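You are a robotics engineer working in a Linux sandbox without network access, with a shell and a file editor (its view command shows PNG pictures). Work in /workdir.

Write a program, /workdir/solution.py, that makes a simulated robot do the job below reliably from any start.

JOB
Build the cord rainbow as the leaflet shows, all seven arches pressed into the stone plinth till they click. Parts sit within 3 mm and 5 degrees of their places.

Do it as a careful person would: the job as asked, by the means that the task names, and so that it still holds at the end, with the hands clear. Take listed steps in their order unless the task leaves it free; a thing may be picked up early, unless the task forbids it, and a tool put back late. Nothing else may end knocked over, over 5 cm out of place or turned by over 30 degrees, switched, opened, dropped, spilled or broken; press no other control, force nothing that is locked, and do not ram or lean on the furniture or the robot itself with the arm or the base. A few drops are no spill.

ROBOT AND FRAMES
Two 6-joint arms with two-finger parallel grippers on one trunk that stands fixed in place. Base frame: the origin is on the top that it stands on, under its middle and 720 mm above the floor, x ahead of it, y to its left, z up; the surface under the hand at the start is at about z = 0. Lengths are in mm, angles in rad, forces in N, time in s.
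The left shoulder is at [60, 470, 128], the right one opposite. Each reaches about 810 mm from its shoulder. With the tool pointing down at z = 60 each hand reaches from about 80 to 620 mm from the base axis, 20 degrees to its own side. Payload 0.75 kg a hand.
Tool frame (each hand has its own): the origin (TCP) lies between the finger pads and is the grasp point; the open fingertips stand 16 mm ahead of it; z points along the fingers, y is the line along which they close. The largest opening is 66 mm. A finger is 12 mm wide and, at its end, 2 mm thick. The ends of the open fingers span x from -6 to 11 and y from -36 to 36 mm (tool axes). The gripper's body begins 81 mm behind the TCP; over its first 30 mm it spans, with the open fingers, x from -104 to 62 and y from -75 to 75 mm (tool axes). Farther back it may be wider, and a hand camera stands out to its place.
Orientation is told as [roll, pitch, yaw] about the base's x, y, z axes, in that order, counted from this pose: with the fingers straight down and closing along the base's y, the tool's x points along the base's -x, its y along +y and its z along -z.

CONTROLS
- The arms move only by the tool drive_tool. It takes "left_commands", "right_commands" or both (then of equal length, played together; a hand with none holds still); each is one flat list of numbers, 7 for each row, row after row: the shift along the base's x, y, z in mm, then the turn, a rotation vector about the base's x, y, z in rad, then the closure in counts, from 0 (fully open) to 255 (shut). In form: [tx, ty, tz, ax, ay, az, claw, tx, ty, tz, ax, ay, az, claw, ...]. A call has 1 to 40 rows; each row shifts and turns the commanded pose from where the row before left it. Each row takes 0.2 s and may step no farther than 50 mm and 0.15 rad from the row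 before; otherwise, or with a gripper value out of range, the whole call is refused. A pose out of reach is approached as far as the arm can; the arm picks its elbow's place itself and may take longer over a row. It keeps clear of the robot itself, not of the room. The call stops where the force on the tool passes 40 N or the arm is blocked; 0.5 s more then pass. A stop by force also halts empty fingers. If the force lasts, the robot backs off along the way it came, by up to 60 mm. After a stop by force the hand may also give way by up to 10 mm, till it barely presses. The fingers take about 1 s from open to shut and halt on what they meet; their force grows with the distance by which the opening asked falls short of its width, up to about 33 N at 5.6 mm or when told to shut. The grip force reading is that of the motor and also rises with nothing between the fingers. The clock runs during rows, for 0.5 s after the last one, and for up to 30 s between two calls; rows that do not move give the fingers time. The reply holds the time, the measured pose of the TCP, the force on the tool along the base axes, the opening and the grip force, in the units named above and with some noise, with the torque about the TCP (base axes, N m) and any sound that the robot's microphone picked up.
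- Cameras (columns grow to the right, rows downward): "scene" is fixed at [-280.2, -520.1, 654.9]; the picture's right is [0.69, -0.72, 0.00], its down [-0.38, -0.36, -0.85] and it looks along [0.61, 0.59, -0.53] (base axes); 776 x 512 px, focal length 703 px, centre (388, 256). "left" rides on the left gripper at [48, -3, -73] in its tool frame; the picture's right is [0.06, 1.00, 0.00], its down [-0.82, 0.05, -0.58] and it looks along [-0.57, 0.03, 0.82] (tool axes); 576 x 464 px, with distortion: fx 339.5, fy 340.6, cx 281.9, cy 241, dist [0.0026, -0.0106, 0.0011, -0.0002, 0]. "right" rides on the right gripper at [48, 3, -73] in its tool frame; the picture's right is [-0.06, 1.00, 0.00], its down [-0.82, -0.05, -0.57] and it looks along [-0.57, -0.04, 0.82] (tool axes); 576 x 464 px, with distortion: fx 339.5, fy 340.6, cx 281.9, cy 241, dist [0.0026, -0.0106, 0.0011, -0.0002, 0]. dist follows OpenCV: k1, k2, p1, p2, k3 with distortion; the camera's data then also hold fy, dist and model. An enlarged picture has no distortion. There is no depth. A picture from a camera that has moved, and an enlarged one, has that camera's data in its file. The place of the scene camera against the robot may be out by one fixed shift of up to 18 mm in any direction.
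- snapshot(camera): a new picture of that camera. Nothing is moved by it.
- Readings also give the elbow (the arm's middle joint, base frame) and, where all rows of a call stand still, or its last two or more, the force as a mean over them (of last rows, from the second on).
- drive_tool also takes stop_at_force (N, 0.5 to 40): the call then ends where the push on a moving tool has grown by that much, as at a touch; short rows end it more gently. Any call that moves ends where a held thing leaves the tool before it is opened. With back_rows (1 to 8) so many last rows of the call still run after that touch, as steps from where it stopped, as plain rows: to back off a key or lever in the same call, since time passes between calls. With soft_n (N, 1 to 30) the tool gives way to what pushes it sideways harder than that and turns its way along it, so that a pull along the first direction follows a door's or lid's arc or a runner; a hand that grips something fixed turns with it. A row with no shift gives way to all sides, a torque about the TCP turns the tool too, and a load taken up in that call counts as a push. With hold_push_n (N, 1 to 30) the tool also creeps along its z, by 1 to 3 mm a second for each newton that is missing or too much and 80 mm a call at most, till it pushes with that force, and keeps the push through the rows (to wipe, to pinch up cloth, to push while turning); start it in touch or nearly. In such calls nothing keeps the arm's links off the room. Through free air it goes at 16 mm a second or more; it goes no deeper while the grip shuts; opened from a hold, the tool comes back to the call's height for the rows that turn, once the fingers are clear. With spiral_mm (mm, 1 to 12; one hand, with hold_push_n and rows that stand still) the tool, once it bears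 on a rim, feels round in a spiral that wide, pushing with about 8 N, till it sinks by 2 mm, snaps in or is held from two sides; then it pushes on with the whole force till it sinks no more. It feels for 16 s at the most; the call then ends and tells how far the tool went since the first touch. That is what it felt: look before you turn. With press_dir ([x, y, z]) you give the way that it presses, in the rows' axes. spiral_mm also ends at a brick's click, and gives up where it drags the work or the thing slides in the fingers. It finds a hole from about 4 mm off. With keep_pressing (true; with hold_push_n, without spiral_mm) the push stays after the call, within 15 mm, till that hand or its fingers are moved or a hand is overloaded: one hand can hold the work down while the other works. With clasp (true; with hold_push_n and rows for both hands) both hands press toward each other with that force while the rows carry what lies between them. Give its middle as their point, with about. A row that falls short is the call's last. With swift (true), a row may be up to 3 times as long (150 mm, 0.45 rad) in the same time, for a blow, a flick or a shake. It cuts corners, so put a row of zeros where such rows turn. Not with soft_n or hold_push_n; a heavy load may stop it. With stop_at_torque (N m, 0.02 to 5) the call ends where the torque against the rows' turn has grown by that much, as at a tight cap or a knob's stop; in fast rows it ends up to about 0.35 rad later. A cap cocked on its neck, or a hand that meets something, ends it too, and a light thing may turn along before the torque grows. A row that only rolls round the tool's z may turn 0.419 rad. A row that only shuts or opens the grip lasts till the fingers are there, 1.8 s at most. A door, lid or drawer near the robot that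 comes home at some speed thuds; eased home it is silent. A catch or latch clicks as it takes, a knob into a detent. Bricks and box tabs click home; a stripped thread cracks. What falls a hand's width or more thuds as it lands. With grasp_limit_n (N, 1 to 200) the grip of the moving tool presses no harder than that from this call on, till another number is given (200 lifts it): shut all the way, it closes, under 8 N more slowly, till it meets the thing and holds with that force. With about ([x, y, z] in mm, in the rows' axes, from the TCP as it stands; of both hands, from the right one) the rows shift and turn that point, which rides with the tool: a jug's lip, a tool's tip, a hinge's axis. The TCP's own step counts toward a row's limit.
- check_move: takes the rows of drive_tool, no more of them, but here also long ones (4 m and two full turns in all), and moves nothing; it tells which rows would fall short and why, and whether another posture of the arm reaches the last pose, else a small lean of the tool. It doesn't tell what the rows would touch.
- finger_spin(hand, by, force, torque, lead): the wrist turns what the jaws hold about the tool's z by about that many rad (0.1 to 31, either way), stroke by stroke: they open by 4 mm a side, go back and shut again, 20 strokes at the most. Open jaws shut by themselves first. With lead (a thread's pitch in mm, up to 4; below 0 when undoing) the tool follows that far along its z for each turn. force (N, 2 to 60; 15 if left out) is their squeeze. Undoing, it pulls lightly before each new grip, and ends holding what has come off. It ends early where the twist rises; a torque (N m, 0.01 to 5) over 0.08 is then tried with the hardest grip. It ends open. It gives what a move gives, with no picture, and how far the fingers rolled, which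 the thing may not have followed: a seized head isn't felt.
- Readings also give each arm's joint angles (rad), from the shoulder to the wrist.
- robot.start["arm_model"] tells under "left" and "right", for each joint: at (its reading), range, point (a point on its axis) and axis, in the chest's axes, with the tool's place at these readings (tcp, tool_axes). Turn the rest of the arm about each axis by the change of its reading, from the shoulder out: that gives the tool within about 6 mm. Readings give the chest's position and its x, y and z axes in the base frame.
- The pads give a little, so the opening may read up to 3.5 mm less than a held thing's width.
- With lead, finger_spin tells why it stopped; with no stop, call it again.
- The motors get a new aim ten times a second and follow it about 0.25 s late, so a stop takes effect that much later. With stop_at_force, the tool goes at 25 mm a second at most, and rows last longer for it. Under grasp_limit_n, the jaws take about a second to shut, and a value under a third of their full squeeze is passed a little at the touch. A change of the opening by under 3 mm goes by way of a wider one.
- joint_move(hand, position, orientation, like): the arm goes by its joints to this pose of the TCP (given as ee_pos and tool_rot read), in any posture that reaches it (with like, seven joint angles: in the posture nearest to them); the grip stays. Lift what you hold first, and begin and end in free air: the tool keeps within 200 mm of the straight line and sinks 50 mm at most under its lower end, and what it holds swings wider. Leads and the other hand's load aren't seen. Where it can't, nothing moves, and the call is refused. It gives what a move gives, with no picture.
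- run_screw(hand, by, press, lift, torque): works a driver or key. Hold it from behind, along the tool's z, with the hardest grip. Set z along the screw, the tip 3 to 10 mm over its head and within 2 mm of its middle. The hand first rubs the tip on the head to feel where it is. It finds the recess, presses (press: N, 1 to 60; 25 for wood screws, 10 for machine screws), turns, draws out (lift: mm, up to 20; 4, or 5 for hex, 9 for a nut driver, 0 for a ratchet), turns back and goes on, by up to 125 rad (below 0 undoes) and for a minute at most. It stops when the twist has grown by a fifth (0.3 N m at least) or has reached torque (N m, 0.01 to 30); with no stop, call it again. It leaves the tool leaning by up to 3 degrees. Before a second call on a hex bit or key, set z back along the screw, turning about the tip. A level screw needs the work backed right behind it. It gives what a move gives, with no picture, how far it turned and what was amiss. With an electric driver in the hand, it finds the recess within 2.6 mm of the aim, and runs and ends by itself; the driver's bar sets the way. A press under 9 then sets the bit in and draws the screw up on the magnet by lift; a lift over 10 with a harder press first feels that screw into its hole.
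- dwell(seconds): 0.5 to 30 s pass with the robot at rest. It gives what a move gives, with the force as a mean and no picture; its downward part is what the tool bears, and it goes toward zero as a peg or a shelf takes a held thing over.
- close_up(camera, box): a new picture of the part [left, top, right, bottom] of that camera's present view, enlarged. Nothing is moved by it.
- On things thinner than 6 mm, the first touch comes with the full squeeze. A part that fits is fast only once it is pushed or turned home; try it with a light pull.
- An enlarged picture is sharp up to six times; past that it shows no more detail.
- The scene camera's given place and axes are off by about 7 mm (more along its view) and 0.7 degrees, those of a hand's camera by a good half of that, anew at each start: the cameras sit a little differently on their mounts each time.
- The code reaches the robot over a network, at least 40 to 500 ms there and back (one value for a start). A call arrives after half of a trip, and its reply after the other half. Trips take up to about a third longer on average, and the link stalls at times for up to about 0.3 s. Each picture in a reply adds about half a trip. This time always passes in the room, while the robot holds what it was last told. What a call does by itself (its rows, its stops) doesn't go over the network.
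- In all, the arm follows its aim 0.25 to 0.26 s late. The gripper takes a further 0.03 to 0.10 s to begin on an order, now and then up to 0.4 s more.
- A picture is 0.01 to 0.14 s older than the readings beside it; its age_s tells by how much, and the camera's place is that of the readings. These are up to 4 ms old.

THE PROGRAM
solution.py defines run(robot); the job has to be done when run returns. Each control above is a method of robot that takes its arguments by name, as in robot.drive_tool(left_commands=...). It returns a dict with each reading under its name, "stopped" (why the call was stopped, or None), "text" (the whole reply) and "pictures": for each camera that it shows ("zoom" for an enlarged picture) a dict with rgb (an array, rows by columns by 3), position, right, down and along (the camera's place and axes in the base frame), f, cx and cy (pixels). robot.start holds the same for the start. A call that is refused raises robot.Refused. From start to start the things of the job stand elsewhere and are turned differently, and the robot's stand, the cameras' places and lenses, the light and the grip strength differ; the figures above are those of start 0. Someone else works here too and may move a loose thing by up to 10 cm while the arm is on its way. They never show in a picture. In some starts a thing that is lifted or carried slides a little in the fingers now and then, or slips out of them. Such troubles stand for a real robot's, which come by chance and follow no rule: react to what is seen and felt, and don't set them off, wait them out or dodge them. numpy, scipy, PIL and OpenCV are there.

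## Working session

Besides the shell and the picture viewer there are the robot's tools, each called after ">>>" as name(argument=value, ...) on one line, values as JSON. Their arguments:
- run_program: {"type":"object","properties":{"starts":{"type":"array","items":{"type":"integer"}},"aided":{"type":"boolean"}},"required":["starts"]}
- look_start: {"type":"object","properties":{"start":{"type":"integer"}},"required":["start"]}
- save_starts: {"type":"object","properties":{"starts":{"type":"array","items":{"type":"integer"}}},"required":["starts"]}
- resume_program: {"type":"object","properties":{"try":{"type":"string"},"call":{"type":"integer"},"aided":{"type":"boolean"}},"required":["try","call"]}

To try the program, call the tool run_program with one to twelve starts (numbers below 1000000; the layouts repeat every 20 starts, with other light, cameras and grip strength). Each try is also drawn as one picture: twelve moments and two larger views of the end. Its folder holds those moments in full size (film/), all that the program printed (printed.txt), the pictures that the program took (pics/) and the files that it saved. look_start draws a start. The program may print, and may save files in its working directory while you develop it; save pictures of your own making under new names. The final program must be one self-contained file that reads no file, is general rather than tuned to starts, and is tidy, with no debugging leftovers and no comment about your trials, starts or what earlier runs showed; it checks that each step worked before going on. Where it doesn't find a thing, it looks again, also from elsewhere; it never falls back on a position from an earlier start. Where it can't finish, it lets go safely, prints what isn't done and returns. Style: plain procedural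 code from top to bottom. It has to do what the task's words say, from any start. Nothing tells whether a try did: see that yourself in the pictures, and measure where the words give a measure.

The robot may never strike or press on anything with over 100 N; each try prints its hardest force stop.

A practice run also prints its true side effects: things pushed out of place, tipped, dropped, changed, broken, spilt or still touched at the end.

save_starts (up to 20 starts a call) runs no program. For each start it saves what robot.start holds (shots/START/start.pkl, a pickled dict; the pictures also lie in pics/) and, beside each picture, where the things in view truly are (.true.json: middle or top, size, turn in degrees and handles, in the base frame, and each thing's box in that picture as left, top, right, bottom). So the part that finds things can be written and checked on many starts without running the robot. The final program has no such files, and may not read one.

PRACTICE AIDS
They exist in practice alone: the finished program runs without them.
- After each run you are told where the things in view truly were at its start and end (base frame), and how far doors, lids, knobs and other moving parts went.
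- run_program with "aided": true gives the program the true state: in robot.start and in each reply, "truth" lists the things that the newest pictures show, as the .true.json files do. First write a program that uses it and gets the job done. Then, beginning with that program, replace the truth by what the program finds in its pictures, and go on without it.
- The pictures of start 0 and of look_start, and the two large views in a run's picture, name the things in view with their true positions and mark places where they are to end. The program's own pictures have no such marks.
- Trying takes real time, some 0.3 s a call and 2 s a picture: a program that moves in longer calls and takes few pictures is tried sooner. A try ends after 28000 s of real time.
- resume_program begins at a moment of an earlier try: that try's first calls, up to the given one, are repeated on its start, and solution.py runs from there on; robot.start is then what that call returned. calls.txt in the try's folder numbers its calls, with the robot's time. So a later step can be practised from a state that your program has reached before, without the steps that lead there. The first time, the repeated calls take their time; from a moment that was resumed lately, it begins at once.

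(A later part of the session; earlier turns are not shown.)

>>> run_program(starts=[54,55,57,60], aided=true)

```text
start 54: the program ran to its end; ended at 1146 s after 573 calls; force stops 0; side effects: none; picture: runs/019_start54/film.png
truly, at the start (base frame, mm): stone plinth middle [232.0, -38.0, 17.0], turned 73.0 degrees; purple cord arch middle [113.0, 193.0, 43.0], turned -9.0 degrees; blue cord arch middle [234.0, -322.0, 50.0], turned 0.0 degrees; teal cord arch middle [106.0, 149.0, 57.0], turned -9.0 degrees; green cord arch middle [234.0, -278.0, 64.0], turned 0.0 degrees; yellow cord arch middle [128.0, 279.0, 71.0], turned -9.0 degrees; orange cord arch middle [234.0, -234.0, 78.0], turned 0.0 degrees; red cord arch middle [120.0, 236.0, 85.0], turned -9.0 degrees; arch rack middle [234.0, -278.0, 11.0], turned -90.0 degrees; small fringe tier middle [260.0, -550.0, 18.0], turned -159.0 degrees; rainbow leaflet middle [462.0, -109.0, 133.0], turned -88.0 degrees; arch rack middle [117.0, 214.0, 11.0], turned -99.0 degrees; tree leaflet middle [479.0, -590.0, 133.0], turned -90.0 degrees
truly, at the end (base frame, mm): stone plinth middle [232.0, -38.0, 17.0], turned 73.0 degrees; purple cord arch middle [232.0, -38.0, 55.0], turned -106.0 degrees; blue cord arch middle [232.0, -38.0, 62.0], turned 74.0 degrees; teal cord arch middle [232.0, -38.0, 69.0], turned -107.0 degrees; green cord arch middle [232.0, -38.0, 76.0], turned 73.0 degrees; yellow cord arch middle [232.0, -38.0, 83.0], turned -107.0 degrees; orange cord arch middle [232.0, -38.0, 90.0], turned 73.0 degrees; red cord arch middle [232.0, -38.0, 97.0], turned -107.0 degrees; small fringe tier middle [260.0, -550.0, 18.0], turned -159.0 degrees; arch rack middle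 [234.0, -278.0, 11.0], turned -90.0 degrees; tree leaflet middle [479.0, -590.0, 133.0], turned -90.0 degrees; spacer bead middle [170.0, -615.0, 8.0], turned 90.0 degrees; large fringe tier middle [290.0, -680.0, 22.0], turned 127.0 degrees; arch rack middle [117.0, 214.0, 11.0], turned -99.0 degrees; spacer bead middle [170.0, -700.0, 8.0], turned 90.0 degrees
266s popped 2
698s popped 1
858s faked rack 6 by 90
876s T: the red arch is not where it was.
925s faked plinth 6 by 91
968s T: no free way for the left hand.
1133s All arches stand in their holes, but only 4 were heard to click in.
END t=1146 calls=573 cpu=39 seated=7 clicks=4

start 55: the program ran to its end; ended at 1069 s after 575 calls; force stops 0; side effects: none; picture: runs/019_start55/film.png
truly, at the start (base frame, mm): stone plinth middle [427.0, 6.0, 17.0], turned 75.0 degrees; purple cord arch middle [268.0, 264.0, 43.0], turned -16.0 degrees; blue cord arch middle [335.0, -315.0, 50.0], turned 1.0 degrees; teal cord arch middle [256.0, 221.0, 57.0], turned -16.0 degrees; green cord arch middle [335.0, -271.0, 64.0], turned 1.0 degrees; yellow cord arch middle [293.0, 348.0, 71.0], turned -16.0 degrees; orange cord arch middle [334.0, -227.0, 78.0], turned 1.0 degrees; red cord arch middle [280.0, 306.0, 85.0], turned -16.0 degrees; arch rack middle [335.0, -271.0, 11.0], turned -89.0 degrees; rainbow leaflet middle [618.0, 1.0, 133.0], turned -91.0 degrees; arch rack middle [274.0, 285.0, 11.0], turned -106.0 degrees; small fringe tier middle [410.0, -500.0, 18.0], turned -159.0 degrees; spacer bead middle [260.0, -530.0, 8.0], turned 90.0 degrees; spacer bead middle [320.0, -565.0, 8.0], turned 90.0 degrees
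truly, at the end (base frame, mm): stone plinth middle [428.0, 5.0, 17.0], turned 75.0 degrees; purple cord arch middle [428.0, 5.0, 57.0], turned -105.0 degrees; blue cord arch middle [428.0, 5.0, 62.0], turned 75.0 degrees; teal cord arch middle [428.0, 5.0, 69.0], turned -105.0 degrees; green cord arch middle [428.0, 5.0, 76.0], turned 75.0 degrees; yellow cord arch middle [428.0, 5.0, 83.0], turned 75.0 degrees; orange cord arch middle [428.0, 5.0, 90.0], turned 75.0 degrees; red cord arch middle [428.0, 5.0, 97.0], turned -105.0 degrees; spacer bead middle [260.0, -530.0, 8.0], turned 90.0 degrees; arch rack middle [275.0, 285.0, 11.0], turned -105.0 degrees; spacer bead middle [320.0, -565.0, 8.0], turned 90.0 degrees; small fringe tier middle [410.0, -500.0, 18.0], turned -159.0 degrees; arch rack middle [335.0, -271.0, 11.0], turned -89.0 degrees; spacer bead middle [255.0, -610.0, 8.0], turned 90.0 degrees; spacer bead middle [320.0, -650.0, 8.0], turned 90.0 degrees; large fringe tier middle [440.0, -630.0, 22.0], turned 127.0 degrees
180s faked rack 1 by 90
194s T: the blue arch is not where it was.
353s T: the left hand does not reach there.
475s popped 2
642s T: no free way for the left hand.
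809s faked plinth 5 by 79
928s popped 1
1059s All arches stand in their holes, but only 4 were heard to click in.
END t=1068 calls=575 cpu=44 seated=7 clicks=4

start 57: the program ran to its end; ended at 694 s after 356 calls; force stops 0; side effects: none; picture: runs/019_start57/film.png
truly, at the start (base frame, mm): stone plinth middle [240.0, -69.0, 17.0], turned -22.0 degrees; purple cord arch middle [119.0, 179.0, 43.0], turned -27.0 degrees; blue cord arch middle [220.0, -318.0, 50.0], turned 16.0 degrees; teal cord arch middle [99.0, 140.0, 57.0], turned -27.0 degrees; green cord arch middle [208.0, -276.0, 64.0], turned 16.0 degrees; yellow cord arch middle [160.0, 257.0, 71.0], turned -27.0 degrees; orange cord arch middle [196.0, -233.0, 78.0], turned 16.0 degrees; red cord arch middle [140.0, 218.0, 85.0], turned -27.0 degrees; arch rack middle [208.0, -276.0, 11.0], turned -74.0 degrees; small fringe tier middle [310.0, -500.0, 18.0], turned -159.0 degrees; arch rack middle [129.0, 198.0, 11.0], turned -117.0 degrees; spacer bead middle [220.0, -565.0, 8.0], turned 90.0 degrees; tree leaflet middle [529.0, -540.0, 133.0], turned -90.0 degrees
truly, at the end (base frame, mm): stone plinth middle [240.0, -68.0, 17.0], turned -22.0 degrees; purple cord arch middle [240.0, -68.0, 55.0], turned 158.0 degrees; blue cord arch middle [240.0, -68.0, 62.0], turned -22.0 degrees; teal cord arch middle [240.0, -68.0, 69.0], turned -22.0 degrees; green cord arch middle [240.0, -68.0, 76.0], turned -22.0 degrees; yellow cord arch middle [240.0, -68.0, 83.0], turned -22.0 degrees; orange cord arch middle [240.0, -68.0, 90.0], turned -22.0 degrees; red cord arch middle [240.0, -68.0, 97.0], turned -22.0 degrees; small fringe tier middle [310.0, -500.0,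 18.0], turned -159.0 degrees; spacer bead middle [220.0, -565.0, 8.0], turned 90.0 degrees; arch rack middle [208.0, -276.0, 11.0], turned -74.0 degrees; tree leaflet middle [529.0, -540.0, 133.0], turned -90.0 degrees; large fringe tier middle [340.0, -630.0, 22.0], turned 127.0 degrees; spacer bead middle [220.0, -650.0, 8.0], turned 90.0 degrees; arch rack middle [129.0, 198.0, 11.0], turned -118.0 degrees
129s faked plinth 0 by 41
251s popped 2
501s popped 2
501s faked rack 5 by 31
518s T: the orange arch is not where it was.
END t=694 calls=356 cpu=30 seated=7 clicks=7

start 60: the program ran to its end; ended at 659 s after 327 calls; force stops 0; side effects: none; picture: runs/019_start60/film.png
truly, at the start (base frame, mm): stone plinth middle [223.0, -3.0, 17.0], turned -168.0 degrees; purple cord arch middle [242.0, 185.0, 43.0], turned 20.0 degrees; blue cord arch middle [327.0, -243.0, 50.0], turned 39.0 degrees; teal cord arch middle [257.0, 143.0, 57.0], turned 20.0 degrees; green cord arch middle [300.0, -209.0, 64.0], turned 39.0 degrees; yellow cord arch middle [212.0, 267.0, 71.0], turned 20.0 degrees; orange cord arch middle [272.0, -175.0, 78.0], turned 39.0 degrees; red cord arch middle [227.0, 226.0, 85.0], turned 20.0 degrees; arch rack middle [235.0, 205.0, 11.0], turned -70.0 degrees; small fringe tier middle [360.0, -450.0, 18.0], turned -159.0 degrees; arch rack middle [300.0, -209.0, 11.0], turned -51.0 degrees; rainbow leaflet middle [573.0, 145.0, 133.0], turned -93.0 degrees; spacer bead middle [270.0, -515.0, 8.0], turned 90.0 degrees; spacer bead middle [210.0, -480.0, 8.0], turned 90.0 degrees; tree leaflet middle [579.0, -490.0, 133.0], turned -90.0 degrees; large fringe tier middle [390.0, -580.0, 22.0], turned 127.0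 degrees
truly, at the end (base frame, mm): stone plinth middle [223.0, -3.0, 17.0], turned -168.0 degrees; purple cord arch middle [223.0, -3.0, 55.0], turned 11.0 degrees; blue cord arch middle [223.0, -3.0, 62.0], turned 12.0 degrees; teal cord arch middle [223.0, -3.0, 69.0], turned 12.0 degrees; green cord arch middle [223.0, -3.0, 76.0], turned 12.0 degrees; yellow cord arch middle [223.0, -3.0, 83.0], turned 12.0 degrees; orange cord arch middle [223.0, -3.0, 90.0], turned 12.0 degrees; red cord arch middle [223.0, -3.0, 97.0], turned 12.0 degrees; spacer bead middle [210.0, -480.0, 8.0], turned 90.0 degrees; spacer bead middle [270.0, -515.0, 8.0], turned 90.0 degrees; small fringe tier middle [360.0, -450.0, 18.0], turned -159.0 degrees; spacer bead middle [205.0, -560.0, 8.0], turned 90.0 degrees; spacer bead middle [270.0, -600.0, 8.0], turned 90.0 degrees; large fringe tier middle [390.0, -580.0, 22.0], turned 127.0 degrees; arch rack middle [235.0, 205.0, 11.0], turned -70.0 degrees; arch rack middle [300.0, -209.0, 11.0], turned -51.0 degrees
267s faked plinth 3 by 77
387s popped 1
387s faked rack 5 by 96
402s T: the orange arch is not where it was.
534s popped 1
END t=658 calls=327 cpu=28 seated=7 clicks=7
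```

```bash
cd /workdir/runs; for s in 54 57 60; do echo == $s; awk '/FORCED POP/{p=1;n=0} /> press_home/{p=1;n=0} p{print; n++} /back_off|PRINT/{p=0}' 019_start$s/log.txt | cut -c1-150 | head -75; done
```

```text
== 54
 228.6 #105 FORCED POP 1
 233.8 #106 go l [250.  432.6 330.6] err [0.  0.1 0.6] 0.2deg w 65.2
 241.9 #107 go r [231.9 -38.  146.7] err [1.  0.5 0.2] 4.1deg w 21.8
 243.4 #108 straight r 1.1 err [ 0.3 -0.9 -2.2] 4.2deg  F [1.8, 4.9, 4.4] w 21.8
 244.9 #109 straight r 2.4 err [-0.3  0.   0.2] 4.2deg  F [-6.3, -15.9, -5.0] w 21.8
 246.3 #110 straight r 0.3 err [ 0.   0.  -0.2] 4.2deg  F [6.3, 17.3, 2.9] w 21.8
 247.8 #111 straight r 0.2 err [ 0.7 -0.6  0.2] 4.2deg  F [7.5, 17.4, 3.9] w 21.8
 249.2 #112 straight r 1.0 err [1.  0.  0.8] 4.2deg  F [-5.4, -16.3, -5.4] w 21.8
 251.7 #113 straight r 54.8 err [-0.1  0.1  0.7] 4.0deg  F [2.2, 3.7, 5.7] w 21.8
 253.1 #114 straight r 0.7 err [-0.3  0.  -0.1] 4.1deg  F [-4.8, -13.3, -1.5] w 21.8
 254.5 #115 straight r 0.3 err [-0.2  0.1 -0. ] 4.1deg  F [-6.2, -12.7, -0.7] w 21.8
 256.1 #116 straight r 0.2 err [-0.1 -0.6 -0.2] 3.9deg  F [-4.9, -11.7, -1.1] w 21.8
 257.6 #117 straight r 0.7 err [ 0.7 -0.3  0.8] 4.1deg  F [6.8, 15.9, 0.6] w 21.8
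 259.2 #118 open r 0 -> 10.7 33.0 shifted [-0.4  0.8 -0.3]
 262.3 #119 TEXT heard: pop, pop
 262.3 #119 TRUTH CHANGE purple cord arch [ 232.  -38.   55. -107.    0.] -> [ 232.  -37.   57. -106.    1.]
 262.3 #119 straight r 1.9 err [ 1.3 -0.1  0.1] 3.7deg  F [0.1, -1.1, -2.6] w 10.6
 263.9 #120 open r 22.0 -> 21.8 0.1 shifted [ 2.  -1.3 -1.2]
 266.4 #121 straight r 50.7 err [-1.5 -0.1  0.2] 4.2deg  F [-0.8, -2.3, -8.3] w 21.8
 266.4 #121 PRINT popped 2
 333.2 #153 > press_home left 2
 337.4 #154 go l [232.3 -37.  161.6] err [1.2 0.7 0.9] 0.2deg w 22.0
 338.9 #155 straight l 1.6 err [-0.   0.2  0.6] 0.3deg  F [-2.5, 5.7, -0.8] w 22.0
 341.1 #156 straight l 40.6 err [-1.2  1.7 -2.5] 0.6deg  F [0.3, -2.7, 4.9] w 22.0
 342.4 #157 straight l 3.3 err [-0.4  0.   0.3] 0.3deg  F [-6.6, 17.7, -4.1] w 22.0
 344.0 #158 open l 10.0 -> 11.5 6.1 shifted [-0.1 -0.8  0.2]
 344.0 #158 > press left 3
 345.4 #159 straight l 3.4 err [-1.2  0.1  3.1] 0.1deg  F [0.4, -2.4, 12.5] w 11.5
 347.3 #160 straight l 7.2 err [-1.1  0.   7. ] 0.2deg  F [-1.4, -1.2, 15.3] w 11.5
 349.6 #161 open l 22.0 -> 21.6 0.0 shifted [ 0.1  0.1 -0. ]
 351.1 #162 straight l 14.1 err [ 2.3 -0.8 -0.3] 0.3deg  F [0.1, 0.2, 3.4] w 21.6
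 352.5 #163 straight l 2.5 err [ 0.1 -0.4  2.5] 0.5deg  F [6.9, -20.2, 1.8] w 21.6
 354.0 #164 straight l 2.6 err [ 0.4 -0.4  1.1] 0.4deg  F [-6.8, 18.0, -3.6] w 21.6
 355.4 #165 straight l 1.3 err [ 0.   0.9 -1. ] 0.3deg  F [0.9, -1.3, 3.8] w 21.6
 356.8 #166 straight l 1.4 err [ 0.2 -0.2  0.8] 0.1deg  F [-6.3, 17.6, -3.7] w 21.6
 358.4 #167 TEXT heard: snap
 358.4 #167 open l 10.0 -> 11.4 11.8 shifted [-0.3 -0.2 -0.1]
 358.4 #167 > press left 3
 359.9 #168 straight l 4.0 err [-0.7  0.1  3.8] 0.2deg  F [4.8, -13.2, -0.3] w 11.4
 361.5 #169 straight l 7.8 err [-0.8  0.1  7.6] 0.6deg  F [0.1, -1.9, 14.5] w 11.4
 363.3 #170 open l 22.0 -> 22.4 0.1 shifted [ 0.1  0.1 -0. ]
 364.7 #171 straight l 14.7 err [ 1.1  1.1 -1.1] 0.2deg  F [2.0, -3.3, 4.7] w 22.4
 366.2 #172 straight l 2.0 err [-0.5 -0.2 -1.9] 0.2deg  F [-2.0, 3.2, 2.1] w 22.4
 367.6 #173 straight l 1.9 err [-0.8 -0.1  0.4] 0.0deg  F [2.0, -7.8, -4.0] w 22.4
 369.1 #174 open l 10.0 -> 12.0 5.2 shifted [ 0.2  0.1 -1. ]
 369.1 #174 > press left 3
 370.6 #175 TEXT heard: pop, snap
 370.6 #175 TRUTH CHANGE purple cord arch [ 232.  -37.   57. -106.    1.] -> [ 232.  -38.   55. -106.    0.]
 370.6 #175 straight l 4.5 err [-1.1 -0.1  1.6] 0.3deg  F [3.1, -9.0, 11.7] w 12.0
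 372.1 #176 straight l 5.7 err [-1.4 -0.4  4.7] 0.4deg  F [-0.9, -4.1, 12.6] w 12.0
 374.3 #177 open l 22.0 -> 21.8 0.1 shifted [0.1 0.1 0.2]
 374.3 #177 > back_off left
 447.3 #213 > press_home right 3
 456.1 #214 go r [231.3 -38.3 174.9] err [0.4 0.3 0.4] 4.5deg w 21.7
 457.5 #215 straight r 0.6 err [-0.2  0.6  0.7] 4.5deg  F [-5.0, -18.5, -6.0] w 21.7
 458.9 #216 straight r 0.9 err [-0.2  0.8  0.9] 4.5deg  F [-3.3, -10.3, -3.5] w 21.7
 460.3 #217 straight r 1.2 err [-1.4 -1.3 -2.2] 4.5deg  F [1.0, 0.8, 2.0] w 21.7
 461.7 #218 straight r 3.0 err [-0.9 -1.3 -1.3] 4.5deg  F [-3.8, -9.7, -3.6] w 21.7
 463.2 #219 straight r 2.1 err [0.4 0.  1. ] 4.3deg  F [-7.1, -15.2, -5.4] w 21.7
 465.5 #220 straight r 41.0 err [1.5 0.9 0.9] 4.2deg  F [0.8, 3.1, 7.4] w 21.7
 466.9 #221 straight r 2.0 err [ 0.7 -1.1 -0. ] 4.1deg  F [-1.0, -2.0, 1.6] w 21.7
 468.4 #222 straight r 1.3 err [ 1.   0.9 -0.1] 4.3deg  F [-5.6, -15.8, -3.4] w 21.7
 469.8 #223 straight r 1.3 err [-0.4  0.4  2. ] 4.3deg  F [7.1, 17.6, 2.3] w 21.7
 471.2 #224 straight r 2.1 err [ 0.7  0.8 -0.9] 4.2deg  F [-5.3, -15.6, -5.4] w 21.7
 472.9 #225 TEXT heard: pop
 472.9 #225 open r 10.0 -> 11.8 7.2 shifted [ 0.2  0.6 -0.2]
 472.9 #225 > press right 4
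 474.7 #226 TEXT heard: snap
 474.7 #226 straight r 2.8 err [2.6 0.4 2.4] 3.9deg  F [9.1, 19.2, 3.3] w 11.8
 476.5 #227 straight r 6.9 err [2.7 0.3 5. ] 4.0deg  F [2.4, 1.5, 8.9] w 11.8
 478.3 #228 open r 22.0 -> 21.8 0.0 shifted [-0.1  0.   0. ]
 479.7 #229 straight r 12.3 err [ 0.8 -0.7  0.2] 4.0deg  F [2.2, 3.0, 5.9] w 21.8
 481.2 #230 straight r 1.0 err [-0.7 -0.8 -0.9] 4.2deg  F [-5.3, -16.1, -4.4] w 21.8
 482.7 #231 straight r 1.4 err [-0.4  0.4  0.2] 4.3deg  F [-6.3, -17.8, -4.9] w 21.8
 484.1 #232 straight r 0.6 err [0.5 0.8 0.7] 4.3deg  F [6.3, 18.8, 1.8] w 21.8
== 57
 224.7 #103 FORCED POP 1
 233.9 #104 go l [251.9 433.3 329.8] err [ 1.9  0.8 -0.2] 0.3deg w 65.0
 235.2 #105 go r [235.1 -72.  144.8] err [ 0.  -0.2 -1.7] 0.3deg w 22.0
 236.5 #106 straight r 1.7 err [-0.3 -0.1 -0.6] 0.2deg  F [0.9, 1.3, -8.0] w 22.0
 238.9 #107 straight r 53.4 err [1.1 0.5 0.8] 0.5deg  F [2.1, 3.3, 5.6] w 22.0
 240.2 #108 straight r 1.5 err [ 0.  -1.  -0.9] 0.4deg  F [8.5, 17.4, -0.2] w 22.0
 241.5 #109 straight r 1.3 err [-1.2  0.8  0.2] 0.3deg  F [0.1, 0.9, -6.2] w 22.0
 242.8 #110 straight r 1.5 err [0.8 0.4 1.5] 0.5deg  F [1.1, 2.8, -5.2] w 22.0
 244.1 #111 straight r 1.8 err [-0.7 -0.9 -0.5] 0.1deg  F [1.4, 2.2, 3.1] w 22.0
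 245.6 #112 open r 0 -> 10.8 24.5 shifted [0.1 0.4 0.2]
 247.1 #113 TEXT heard: pop, pop
 247.1 #113 TRUTH CHANGE purple cord arch [240. -69.  55. 159.   0.] -> [240. -69.  57. 159.   0.]
 247.1 #113 straight r 2.8 err [-0.4 -0.5 -0.8] 0.2deg  F [1.5, 3.9, -7.0] w 10.8
 248.6 #114 open r 22.0 -> 22.0 0.1 shifted [-0.1  0.4 -2.8]
 251.0 #115 straight r 50.0 err [-0.2 -0.5 -0.3] 0.2deg  F [-1.4, 0.0, -8.4] w 22.0
 251.0 #115 PRINT popped 2
 307.3 #146 > press_home left 2
 310.9 #147 go l [233.2 -69.5 160.3] err [ 1.5  0.9 -0.7] 0.3deg w 21.8
 312.2 #148 straight l 1.9 err [ 1.3  0.5 -0.2] 0.2deg  F [3.7, -20.6, 3.0] w 21.8
 314.1 #149 straight l 39.8 err [0.2 0.7 1.3] 0.2deg  F [0.7, -3.5, 5.2] w 21.8
 315.5 #150 straight l 1.5 err [-0.2  0.8 -1.2] 0.3deg  F [-1.3, 5.6, 2.8] w 21.8
 316.8 #151 straight l 1.4 err [ 0.3 -1.4  0.4] 0.4deg  F [-2.8, 13.9, -1.4] w 21.8
 318.1 #152 straight l 1.5 err [-0.4  0.4 -0.7] 0.3deg  F [4.7, -19.2, -1.5] w 21.8
 319.4 #153 TEXT heard: pop
 319.4 #153 open l 10.0 -> 11.6 4.9 shifted [ 0.4  0.4 -0.2]
 319.4 #153 > press left 3
 320.7 #154 TEXT heard: snap
 320.7 #154 straight l 2.5 err [-0.5  0.2  2.4] 0.1deg  F [-3.2, 15.4, 0.0] w 11.6
 322.2 #155 straight l 6.4 err [ 0.9 -0.7  4.9] 0.9deg  F [-1.1, -1.9, 10.1] w 11.7
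 323.5 #156 open l 22.0 -> 21.9 0.1 shifted [ 1.2 -0.5  2.9]
 324.8 #157 straight l 10.2 err [-0.1 -2.8  1.2] 0.7deg  F [-1.4, 4.5, 3.4] w 21.9
 326.2 #158 straight l 3.0 err [ 1.5 -0.1  1. ] 0.3deg  F [4.2, -18.4, -1.0] w 21.9
 327.5 #159 straight l 1.8 err [-0.3 -0.7  0.1] 0.2deg  F [5.1, -21.8, 1.3] w 21.9
 328.8 #160 TEXT heard: snap
 328.8 #160 open l 10.0 -> 11.4 5.7 shifted [ 0.8  0.6 -0.2]
 328.8 #160 > press left 3
 330.1 #161 straight l 3.1 err [-0.7 -0.   2.1] 0.2deg  F [-0.6, -7.8, 9.9] w 11.4
 331.7 #162 straight l 6.2 err [ 0.3 -0.2  3.6] 0.4deg  F [0.1, -9.3, 11.0] w 11.4
 333.1 #163 TEXT heard: snap
 333.1 #163 TRUTH CHANGE purple cord arch [240. -69.  57. 159.   0.] -> [240. -69.  55. 158.   0.]
 333.1 #163 open l 22.0 -> 21.6 0.0 shifted [1.3 1.  2.6]
 334.4 #164 straight l 9.8 err [ 0.1  1.8 -0.8] 0.6deg  F [-4.3, 19.1, -0.8] w 21.6
 335.7 #165 straight l 2.0 err [ 1.  -0.4 -0.3] 0.2deg  F [-3.5, 12.1, 1.5] w 21.6
 337.0 #166 straight l 1.1 err [ 0.7 -0.8 -0.2] 0.2deg  F [3.5, -24.1, -0.5] w 21.6
 338.3 #167 straight l 1.1 err [ 0.1  0.3 -0.3] 0.2deg  F [5.4, -21.0, -2.0] w 21.6
 339.8 #168 TEXT heard: pop
 339.8 #168 open l 10.0 -> 11.3 9.0 shifted [ 0.8 -0.4 -0.4]
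 339.8 #168 > press left 3
 341.1 #169 TEXT heard: snap
 341.1 #169 straight l 2.9 err [-0.4 -0.   2.7] 0.2deg  F [-4.7, 10.7, 6.8] w 11.3
 342.5 #170 open l 22.0 -> 22.6 0.0 shifted [0.6 0.3 4.2]
 342.5 #170 > back_off left
 467.7 #238 FORCED POP 4
 474.5 #239 go r [ 250.5 -432.6  329.1] err [ 0.5 -0.2 -0.9] 0.2deg w 64.9
 477.2 #240 go l [231.7 -68.8 184.3] err [ 0.4  1.  -4.6] 0.6deg w 21.8
 478.6 #241 straight l 4.7 err [ 0.8  0.8 -2. ] 0.2deg  F [0.8, -1.9, -6.8] w 21.8
 479.9 #242 straight l 2.3 err [0.4 0.7 1.4] 0.3deg  F [-2.8, 22.0, -6.8] w 21.8
 481.2 #243 straight l 1.6 err [ 0.2 -0.9  1.6] 0.4deg  F [-3.1, 20.9, -5.1] w 21.8
 482.5 #244 straight l 1.9 err [-0.5 -0.2 -1.9] 0.3deg  F [4.7, -25.6, 4.2] w 21.8
 483.9 #245 straight l 1.9 err [-0.3 -0.1  1.2] 0.4deg  F [-2.5, 22.4, -7.3] w 21.8
 486.6 #246 straight l 71.1 err [-0.3 -1.1  0.8] 0.3deg  F [0.0, -4.3, 5.1] w 21.8
 487.9 #247 straight l 1.4 err [ 0.6 -0.3 -2.3] 0.2deg  F [2.8, -18.7, -1.2] w 21.8
 489.3 #248 straight l 2.4 err [ 0.1  0.5 -1.7] 0.3deg  F [4.1, -20.0, -0.3] w 21.8
 490.6 #249 straight l 1.8 err [ 0.1 -0.5  0.8] 0.3deg  F [-1.6, 12.5, -0.7] w 21.8
 492.1 #250 TEXT heard: pop
 492.1 #250 open l 0 -> 10.6 23.8 shifted [-0.1 -0.5 -0.2]
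 493.4 #251 straight l 1.3 err [-0.3 -0.5 -1. ] 0.5deg  F [3.1, -16.4, -0.8] w 10.6
 495.1 #252 straight l 3.0 err [-0.5 -0.  -2.7] 0.3deg  F [6.7, -28.6, -0.4] w 10.6
 497.1 #253 TEXT heard: pop, pop
 497.1 #253 TRUTH CHANGE teal cord arch [240. -69.  69. -22.   0.] -> [240. -68.  73. -22.   0.]
 497.1 #253 TRUTH CHANGE green cord arch [241. -69.  76. -22.   0.] -> [240. -68.  78. -22.   0.]
 497.1 #253 straight l 4.7 err [-0.6  0.4 -0.8] 0.3deg  F [-0.2, -3.9, -6.7] w 10.6
 498.6 #254 TRUTH CHANGE teal cord arch [240. -68.  73. -22.   0.] -> [241. -68.  70. -22.   0.]
 498.6 #254 open l 22.0 -> 22.1 0.1 shifted [-2.9  0.1 -1.7]
 501.1 #255 straight l 62.2 err [-0.6 -0.3  1.2] 0.5deg  F [1.0, -0.3, -7.5] w 22.1
== 60
 365.8 #180 FORCED POP 4
 369.7 #181 go r [ 250.8 -431.6  330.5] err [0.8 0.7 0.5] 0.5deg w 65.7
 372.8 #182 go l [230.2  -2.  190.8] err [0.8 0.3 2. ] 0.4deg w 21.8
 374.1 #183 straight l 2.2 err [0.6 0.8 0.4] 0.3deg  F [-6.0, 21.7, -8.1] w 21.8
 376.5 #184 straight l 54.4 err [-0.1  0.6 -2.5] 0.2deg  F [0.3, -5.3, 5.9] w 21.8
 377.9 #185 straight l 2.6 err [ 0.4 -1.   0.4] 0.1deg  F [-5.2, 20.3, -5.2] w 21.8
 379.3 #186 straight l 1.1 err [ 0.4 -0.8  0.3] 0.1deg  F [5.4, -15.4, -0.7] w 21.8
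 380.9 #187 TEXT heard: pop
 380.9 #187 open l 0 -> 10.7 27.1 shifted [-0.1  0.6 -0.8]
 382.3 #188 TRUTH CHANGE green cord arch [223.  -3.  76.  12.   0.] -> [223.  -3.  78.  12.   0.]
 382.3 #188 straight l 1.0 err [0.3 0.1 0.7] 0.1deg  F [-0.4, -0.2, -7.8] w 10.7
 383.6 #189 TEXT heard: pop
 383.6 #189 TRUTH CHANGE green cord arch [223.  -3.  78.  12.   0.] -> [223.  -3.  81.  12.   0.]
 383.6 #189 straight l 1.4 err [0.1 0.3 1.8] 0.1deg  F [-0.8, 1.9, -8.5] w 10.7
 385.2 #190 TRUTH CHANGE green cord arch [223.  -3.  81.  12.   0.] -> [223.  -3.  77.  12.   0.]
 385.2 #190 open l 22.0 -> 21.7 0.0 shifted [-0.5 -0.2 -1. ]
 387.4 #191 straight l 47.2 err [0.1 0.7 0. ] 0.2deg  F [-5.7, 22.1, -8.6] w 21.7
 387.4 #191 PRINT popped 1
 478.8 #237 > press_home right 5
 481.8 #238 go r [229.   -1.6 202.1] err [-0.5  1.  -0.7] 0.1deg w 21.8
 483.8 #239 straight r 39.3 err [0.4 0.1 1.2] 0.5deg  F [5.5, 20.7, 4.4] w 21.8
 485.1 #240 straight r 1.2 err [-0.5  0.6 -0.3] 0.4deg  F [-5.6, -17.6, -6.0] w 21.8
 486.5 #241 open r 10.0 -> 11.4 5.2 shifted [-0.2 -0.  -0.1]
 486.5 #241 > press right 6
 487.9 #242 straight r 2.9 err [-0.3  0.1  2.7] 0.3deg  F [4.6, 16.3, 3.3] w 11.4
 490.0 #243 straight r 6.7 err [-0.3  0.3  5.7] 0.5deg  F [0.3, 1.6, 11.8] w 11.2
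 491.4 #244 open r 22.0 -> 22.4 0.1 shifted [ 0.1 -0.3  4.2]
 492.8 #245 straight r 8.5 err [-0.1 -0.5 -0.7] 0.2deg  F [0.6, 4.5, 4.5] w 22.4
 494.4 #246 open r 10.0 -> 11.6 10.0 shifted [0.2 0.  0.5]
 494.4 #246 > press right 6
 495.8 #247 TEXT heard: snap
 495.8 #247 straight r 1.9 err [-0.5  0.2  1. ] 0.3deg  F [0.3, 6.8, 10.1] w 11.6
 497.1 #248 straight r 5.0 err [-0.5  0.3  5. ] 0.3deg  F [0.8, 8.4, 16.2] w 11.6
 499.4 #249 open r 22.0 -> 22.3 0.1 shifted [ 0.4 -0.6 -0.2]
 500.8 #250 straight r 12.4 err [ 0.5 -0.1  0.9] 0.2deg  F [0.3, 4.2, 5.6] w 22.3
 502.2 #251 straight r 1.0 err [ 0.6 -0.3  0.4] 0.2deg  F [0.3, 2.6, 4.8] w 22.3
 503.7 #252 open r 10.0 -> 11.3 10.3 shifted [-0.1 -0.2  0.6]
 503.7 #252 > press right 6
 505.2 #253 TEXT heard: snap
 505.2 #253 straight r 3.0 err [0.3 0.5 1.8] 0.2deg  F [4.0, 10.5, 15.6] w 11.4
 507.4 #254 open r 22.0 -> 22.3 0.0 shifted [ 0.1 -0.7 -0.1]
 507.4 #254 > back_off right
 509.8 #256 FORCED POP 5
 516.9 #257 go l [251.3 432.3 330.1] err [ 1.3 -0.2  0.1] 0.5deg w 65.8
 518.3 #258 go r [229.3  -1.9 201.9] err [-0.3  0.8 -0.9] 0.2deg w 22.3
 520.7 #259 straight r 53.1 err [-0.6  0.9 -0.3] 0.5deg  F [0.8, 3.0, 4.8] w 22.3
 522.2 #260 straight r 1.1 err [ 0.9  0.4 -1.6] 0.4deg  F [-1.8, -7.2, -1.4] w 22.3
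 523.6 #261 straight r 1.9 err [-0.6 -0.   0.8] 0.4deg  F [3.5, 11.5, -0.1] w 22.3
 525.0 #262 straight r 1.0 err [ 0.3 -0.2  0.6] 0.3deg  F [-5.7, -15.7, -4.7] w 22.3
 526.5 #263 TEXT heard: pop
 526.5 #263 open r 0 -> 10.8 27.3 shifted [ 0.2  0.1 -0.1]
 527.9 #264 TEXT heard: snap
 527.9 #264 straight r 1.3 err [ 0.3  0.2 -1.2] 0.1deg  F [-5.2, -14.6, -2.4] w 10.8
 529.7 #265 TEXT heard: pop, pop
 529.7 #265 straight r 3.2 err [ 0.1 -0.1 -0.9] 0.1deg  F [1.0, 3.0, -6.1] w 10.8
 531.3 #266 open r 22.0 -> 21.9 0.1 shifted [-0.1  0.1 -0.6]
 533.7 #267 straight r 50.3 err [-0.  -0.2 -0.2] 0.3deg  F [-6.2, -18.4, -7.7] w 21.9
 533.7 #267 PRINT popped 1
 596.1 #298 > press_home left 6
 604.9 #299 go l [222.1  -5.2 215.6] err [ 0.6 -1.   1.1] 0.1deg w 22.0
 606.3 #300 straight l 1.6 err [ 0.7 -1.1  1.3] 0.1deg  F [3.0, -13.9, 2.9] w 22.0
 607.7 #301 straight l 1.8 err [ 0.3 -0.5 -1.1] 0.2deg  F [4.5, -26.5, 7.1] w 22.0
 609.7 #302 straight l 38.9 err [-0.5  0.3 -1.2] 0.2deg  F [4.8, -24.4, 4.5] w 22.0
 611.1 #303 straight l 1.3 err [-0.4 -2.4  3.3] 0.7deg  F [1.2, -3.9, -3.4] w 22.0
 612.5 #304 straight l 4.1 err [-1.   1.2  0.2] 0.3deg  F [4.5, -22.3, 3.0] w 22.0
 613.8 #305 straight l 1.6 err [-0.9 -0.4 -0.7] 0.2deg  F [-4.5, 18.9, -4.2] w 22.0
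 615.2 #306 straight l 1.1 err [ 1.  -0.8 -0. ] 0.4deg  F [-3.6, 19.9, -5.3] w 22.0
 616.6 #307 open l 10.0 -> 11.4 4.7 shifted [0.3 0.2 0. ]
 616.6 #307 > press left 7
 618.5 #308 straight l 3.4 err [0.9 0.9 2.4] 0.3deg  F [2.7, -19.1, 4.9] w 11.4
 620.1 #309 straight l 6.6 err [0.9 0.9 6.3] 0.8deg  F [0.4, -7.2, 17.3] w 11.4
 621.5 #310 open l 22.0 -> 22.4 0.1 shifted [-4.9  0.6  5.3]
 623.0 #311 straight l 9.8 err [0.6 0.1 1.4] 0.4deg  F [3.1, -21.4, 3.6] w 22.4
 624.4 #312 straight l 1.5 err [ 0.6  0.6 -1.5] 0.3deg  F [4.3, -23.1, 3.7] w 22.4
 625.7 #313 straight l 1.7 err [ 0.1  0.6 -0.4] 0.4deg  F [-3.7, 20.8, -5.1] w 22.4
```

```bash
cd /workdir/runs; grep -B12 -A10 "does not reach there" 019_start55/log.txt | cut -c1-190; grep -B8 -A6 "no free way" 019_start5[45]/log.txt | cut -c20-200
```

```text
 343.5 #165 > check_held left 2
 343.5 #166 track r  ok plinth:133/138/138 1:3/3/3 arch:24/24/24 legs 0/0,0/0 sur1 dtips [ 0.3  0.1 -0.1  0.3  0.   0. ] held [2.4 1.4 7.8] [-0.4  0.   1.9]
 343.5 #166 < check_held True
 343.5 #166 > let_go left
 346.3 #167 open l 22.0 -> 22.2 0.1 shifted [ 0.1 -0.  -0.3]
 346.3 #167 > back_off left
 348.2 #168 straight l 35.0 err [-0.4 -1.   0.9] 0.1deg  F [15.8, -16.4, 1.3] w 22.2
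 348.2 #168 > height_over_seat right 2
 348.2 #169 track r  ok plinth:135/138/138 arch:39/39/39 legs 0/0,0/0 sur0 dtips [-0.3  0.   1.6 -0.3 -0.1  1.4]
 348.2 #169 < height_over_seat 1.6432590332315016
 348.2 #169 > press_home left 2
 353.3 #170 go l [382.7  74.7 109. ] err [ -2.4   3.9 -22.9] 4.1deg w 22.2
 353.3 #170 PRINT Going on after a trouble: the left hand does not reach there.
 353.3 #170 > pick 2
 353.3 #170 > plan_grasp 2
 353.3 #170 < plan_grasp 21.3 right at [-0.7  0.   9. ] z [ 40.7   0.  -91.4]
 359.0 #171 go l [251.1 430.3 331.2] err [ 1.1 -2.   1.2] 0.2deg w 22.2
 361.7 #172 go r [279.   -2.8 249.5] err [-1.3 -0.2  0.1] 0.3deg w 65.5
 361.7 #173 track r  ok arch:43/43/43 legs 6/6,0/0 sur0 dtips [-0.1  0.7 -0.2 -0.1  0.3 -0.1]
 361.7 #173 > plan_grasp 2
 361.7 #173 < plan_grasp 21.3 right at [-0.7  0.7  9. ] z [ 40.5  -8.7 -91. ]
 361.7 #173 > grasp right
 364.5 #174 open r 22.0 -> 22.0 0.1 shifted [-0.8 -0.8  0.6]
- 966.6 #481 TRUTH CHANGE red cord arch [ 234.  -40.   98. -107.    2.] -> [ 232.  -38.   98. -107.    0.]
- 966.6 #481 open l 22.0 -> 21.2 0.1 shifted [ 0.1  0.8 -0.1]
- 966.6 #481 > back_off left
- 968.5 #482 straight l 35.0 err [-0.5  0.5  2. ] 0.5deg  F [1.8, -3.4, -5.8] w 21.2
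- 968.5 #482 > height_over_seat right 6
- 968.5 #483 track r  ok plinth:41/44/49 arch:62/62/62 legs 0/0,0/0 sur1 dtips [ 0.4  0.4  1.   0.4 -0.2  1.5]
- 968.5 #483 < height_over_seat 1.46309894139074
- 968.5 #483 > press_home left 6
: 968.5 #483 PRINT Going on after a trouble: no free way for the left hand.
- 968.5 #483 > pick 6
- 968.5 #483 > plan_grasp 6
- 968.5 #483 < plan_grasp 5.4 right at [-2.1  0.7  8.7] z [-10.4  -8.7 -99.1]
- 976.0 #484 go l [250.2 433.7 330.6] err [0.2 1.2 0.6] 0.6deg w 21.2
- 978.7 #485 go r [ 329.5 -135.1  295.3] err [ 1.6 -1.7  0.3] 0.5deg w 66.1
- 978.7 #486 track r  ok arch:66/66/70 legs 0/0,0/0 sur4 dtips [ 2.1 -5.4  0.3  2.1 -7.2  0.4]

- 638.5 #329 > let_go left
- 640.4 #330 open l 22.0 -> 22.4 0.1 shifted [-0.   0.3 -0.1]
- 640.4 #330 > back_off left
- 642.3 #331 straight l 35.0 err [ 0.7 -1.1  3.9] 0.3deg  F [-0.6, 0.1, -7.2] w 22.4
- 642.3 #331 > height_over_seat right 4
- 642.3 #332 track r  ok plinth:55/58/59 arch:48/48/49 legs 0/0,0/0 sur0 dtips [-0.1  0.   0.1 -0.1 -0.  -0. ]
- 642.3 #332 < height_over_seat 0.1275781454920235
- 642.3 #332 > press_home left 4
: 642.3 #332 PRINT Going on after a trouble: no free way for the left hand.
- 642.3 #332 > pick 4
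- 642.3 #332 > plan_grasp 4
- 642.3 #332 < plan_grasp 29.2 right at [-1.7  0.   8.9] z [ 50.    0.  -86.6]
- 648.0 #333 go l [250.6 433.2 331.1] err [0.6 0.9 1.1] 0.3deg w 22.4
- 650.0 #334 go r [267.5 -10.5 264.5] err [ 1.5 -0.8  1.3] 0.3deg w 64.8
- 650.0 #335 track r  ok arch:59/59/59 legs 6/6,0/0 sur1 dtips [ 0.4 -0.5 -0.3  0.4  0.3 -0.1]
```

```bash
cd /workdir/runs; grep -A24 "> insert left 2" 019_start55/log.txt | head -40 | cut -c1-200; echo; grep -B22 "968.5 #482 straight" 019_start54/log.txt | cut -c1-200; grep -c "pop" 01[67]_*/log.txt | tr '\n' ' '
```

```text
 304.6 #142 > insert left 2
 307.0 #143 open r 66 -> 65.5 0.0 shifted [-0.  -0.4 -0.1]
 310.8 #144 go r [ 269.  -120.7  235. ] err [ 0.  -1.2 -1.5] 0.6deg w 65.5
 310.8 #145 track r  ok plinth:140/141/143 1:27/27/27 sur2
 316.4 #146 go l [429.4   7.4 186.2] err [-0.2  1.7  0.4] 0.4deg w 11.2
 316.4 #146 > check_held left 2
 316.4 #147 track r  ok plinth:138/142/143 1:27/27/27 arch:42/42/42 legs 6/6,6/6 sur3 dtips [-1.2 -2.7  1.5 -1.2 -0.   0.9] held [1.7 0.6 7.6] [-0.4  0.3  1.6]
 316.4 #147 < check_held True
 321.7 #148 go r [146.4  97.9 284.4] err [-0.9 -0.4  0. ] 0.6deg w 65.5
 321.7 #148 > check_held left 2
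 321.7 #149 track r  ok plinth:143/152/152 1:27/27/27 arch:44/44/45 legs 6/6,6/6 sur1 dtips [ 1.1 -1.  -0.6  1.1 -0.6 -0.4] held [2.5 1.1 7.7] [-0.5  0.2  1.8]
 321.7 #149 < check_held True
 321.7 #150 track l  ok near arch:5/5/5 sur1 dtips [-0.  -0.1 -0.  -0.  -0.1 -0.1] held [2.6 1.5 7.6] [-0.5  0.2  1.8]
 324.0 #151 straight l 2.2 err [ 1.   0.8 -0.5] 0.4deg pins [ 1.8 -1.  51.3  1.8 -1.  51.8] F [-18.1, 18.4, -8.1] w 11.2
 326.1 #152 straight l 43.6 err [2.2 0.3 0.7] 0.4deg pins [ 0.9 -2.7  8.7  0.9 -2.2  8.6] F [2.8, -3.2, 5.9] w 11.2
 326.1 #152 > check_held left 2
 326.1 #153 track r  ok plinth:148/149/149 1:27/27/27 arch:41/41/42 legs 4/4,6/6 sur3 dtips [-0.2  0.2 -0.2 -0.2  0.5  0. ] held [2.3 1.4 7.8] [-0.5  0.1  2. ]
 326.1 #153 < check_held True
 326.1 #153 > lower_pins left 2
 327.8 #154 straight l 3.5 err [ 0.   0.  -1.9] 0.2deg pins [-0.1  0.4  3.7 -0.1  0.3  3.6] F [17.2, -19.6, 2.9] w 11.2
 329.2 #155 straight l 1.7 err [-0.1  0.4 -1.1] 0.4deg pins [ 1.  -0.1  0.7  1.  -0.2  1.2] F [18.4, -18.9, 2.2] w 11.2
 330.5 #156 straight l 0.4 err [1.9 0.3 1. ] 0.5deg pins [ 0.5 -2.6  2.2  0.5 -2.1  1.8] F [-10.5, 9.7, -2.7] w 11.2
 331.9 #157 straight l 1.9 err [ 1.2  0.7 -0.1] 0.1deg pins [ 0.9 -1.   1.9  0.9 -1.   1.8] F [-15.3, 15.6, -5.9] w 11.2
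 333.1 #158 straight l 1.4 err [0.9 0.3 0.1] 0.1deg pins [ 0.4 -0.8  2.   0.4 -0.8  1.9] F [-9.4, 10.7, -2.5] w 11.2
 334.5 #159 straight l 0.9 err [-0.6 -1.  -0.3] 0.3deg pins [-1.2  0.4  1.7 -1.2 -0.   1.6] F [-6.3, 6.9, -1.5] w 11.2

 945.3 #469 track l  ok near arch:8/8/8 sur1 dtips [-0.  -0.   0.2 -0.   0.1 -0.1] held [1.3 1.2 9.2] [0.6 1.4 0.9]
 948.1 #470 straight l 3.3 err [ 1.   1.1 -1.3] 0.5deg pins [-2.5  0.8 64.  -2.5  1.5 62.4] F [8.1, -20.8, 7.9] w 10.5
 950.5 #471 straight l 55.2 err [0.4 0.6 1.2] 0.3deg pins [-0.9 -0.4  9.4 -0.9  0.4  9. ] F [7.5, -18.3, 4.4] w 10.5
 950.5 #471 > check_held left 6
 950.5 #472 track r  ok plinth:59/59/66 5:56/56/56 arch:75/75/75 legs 2/2,0/0 sur2 dtips [-0.  -0.  -0.1 -0.   0.4 -0.4] held [1.2 1.2 9.5] [0.7 1.5 1.1]
 950.5 #472 < check_held True
 950.5 #472 > lower_pins left 6
 952.5 #473 straight l 3.0 err [0.1 0.5 0. ] 0.1deg pins [-0.7  0.   6.1 -0.7 -0.2  5.8] F [6.8, -19.0, 4.2] w 10.5
 954.0 #474 straight l 3.1 err [-0.1 -0.4 -3.1] 0.4deg pins [ 1.4 -0.6 -0.8  1.4  0.1  0.6] F [2.7, -7.0, 5.3] w 10.5
 955.4 #475 straight l 0.4 err [-1.4 -0.2  0.1] 0.2deg pins [ 0.5 -0.5  0.1  0.5 -0.9 -0.2] F [-7.1, 13.5, -6.8] w 10.5
 957.0 #476 straight l 1.4 err [ 0.2 -0.7  0.2] 0.2deg pins [ 0.5  0.2  0.3  0.4 -0.3 -0. ] F [-4.6, 7.5, -2.6] w 10.5
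 958.6 #477 straight l 3.2 err [-0.   0.4  1.8] 0.4deg pins [ 0.3 -0.7 -1.7  0.3  0.3 -0.7] F [7.4, -17.5, 4.1] w 10.5
 960.4 #478 straight l 4.8 err [-0.3  0.4  1.9] 0.2deg pins [ 0.2 -0.2 -4.3  0.2 -0.8 -3.8] F [0.1, -1.8, 4.3] w 10.5
 960.4 #478 < lower_pins True
 960.4 #478 > press left 4
 962.4 #479 straight l 14.0 err [3.4 1.8 3.9] 0.6deg pins [ -1.9   3.5 -14.6  -1.9   4.6 -13.6] F [1.2, 1.2, 8.8] w 10.5
 964.1 #480 TEXT heard: snap
 964.1 #480 straight l 8.8 err [4.2 2.  7.7] 0.9deg pins [ -1.8   4.8 -15.1  -1.8   6.2 -13.4] F [-0.5, 6.4, 8.4] w 10.5
 964.1 #480 > let_go left
 966.6 #481 TRUTH CHANGE red cord arch [ 234.  -40.   98. -107.    2.] -> [ 232.  -38.   98. -107.    0.]
 966.6 #481 open l 22.0 -> 21.2 0.1 shifted [ 0.1  0.8 -0.1]
 966.6 #481 > back_off left
 968.5 #482 straight l 35.0 err [-0.5  0.5  2. ] 0.5deg  F [1.8, -3.4, -5.8] w 21.2
016_start30/log.txt:0 016_start31/log.txt:0 016_start33/log.txt:1 016_start35/log.txt:0 016_start44/log.txt:1 016_start46/log.txt:0 016_start47/log.txt:0 016_start49/log.txt:0 016_start52/log.txt:1 016_start56/log.txt:0 016_start58/log.txt:0 016_start59/log.txt:0 017_start30/log.txt:0 017_start35/log.txt:0 017_start44/log.txt:0 017_start46/log.txt:0 017_start51/log.txt:0 017_start56/log.txt:0 
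```

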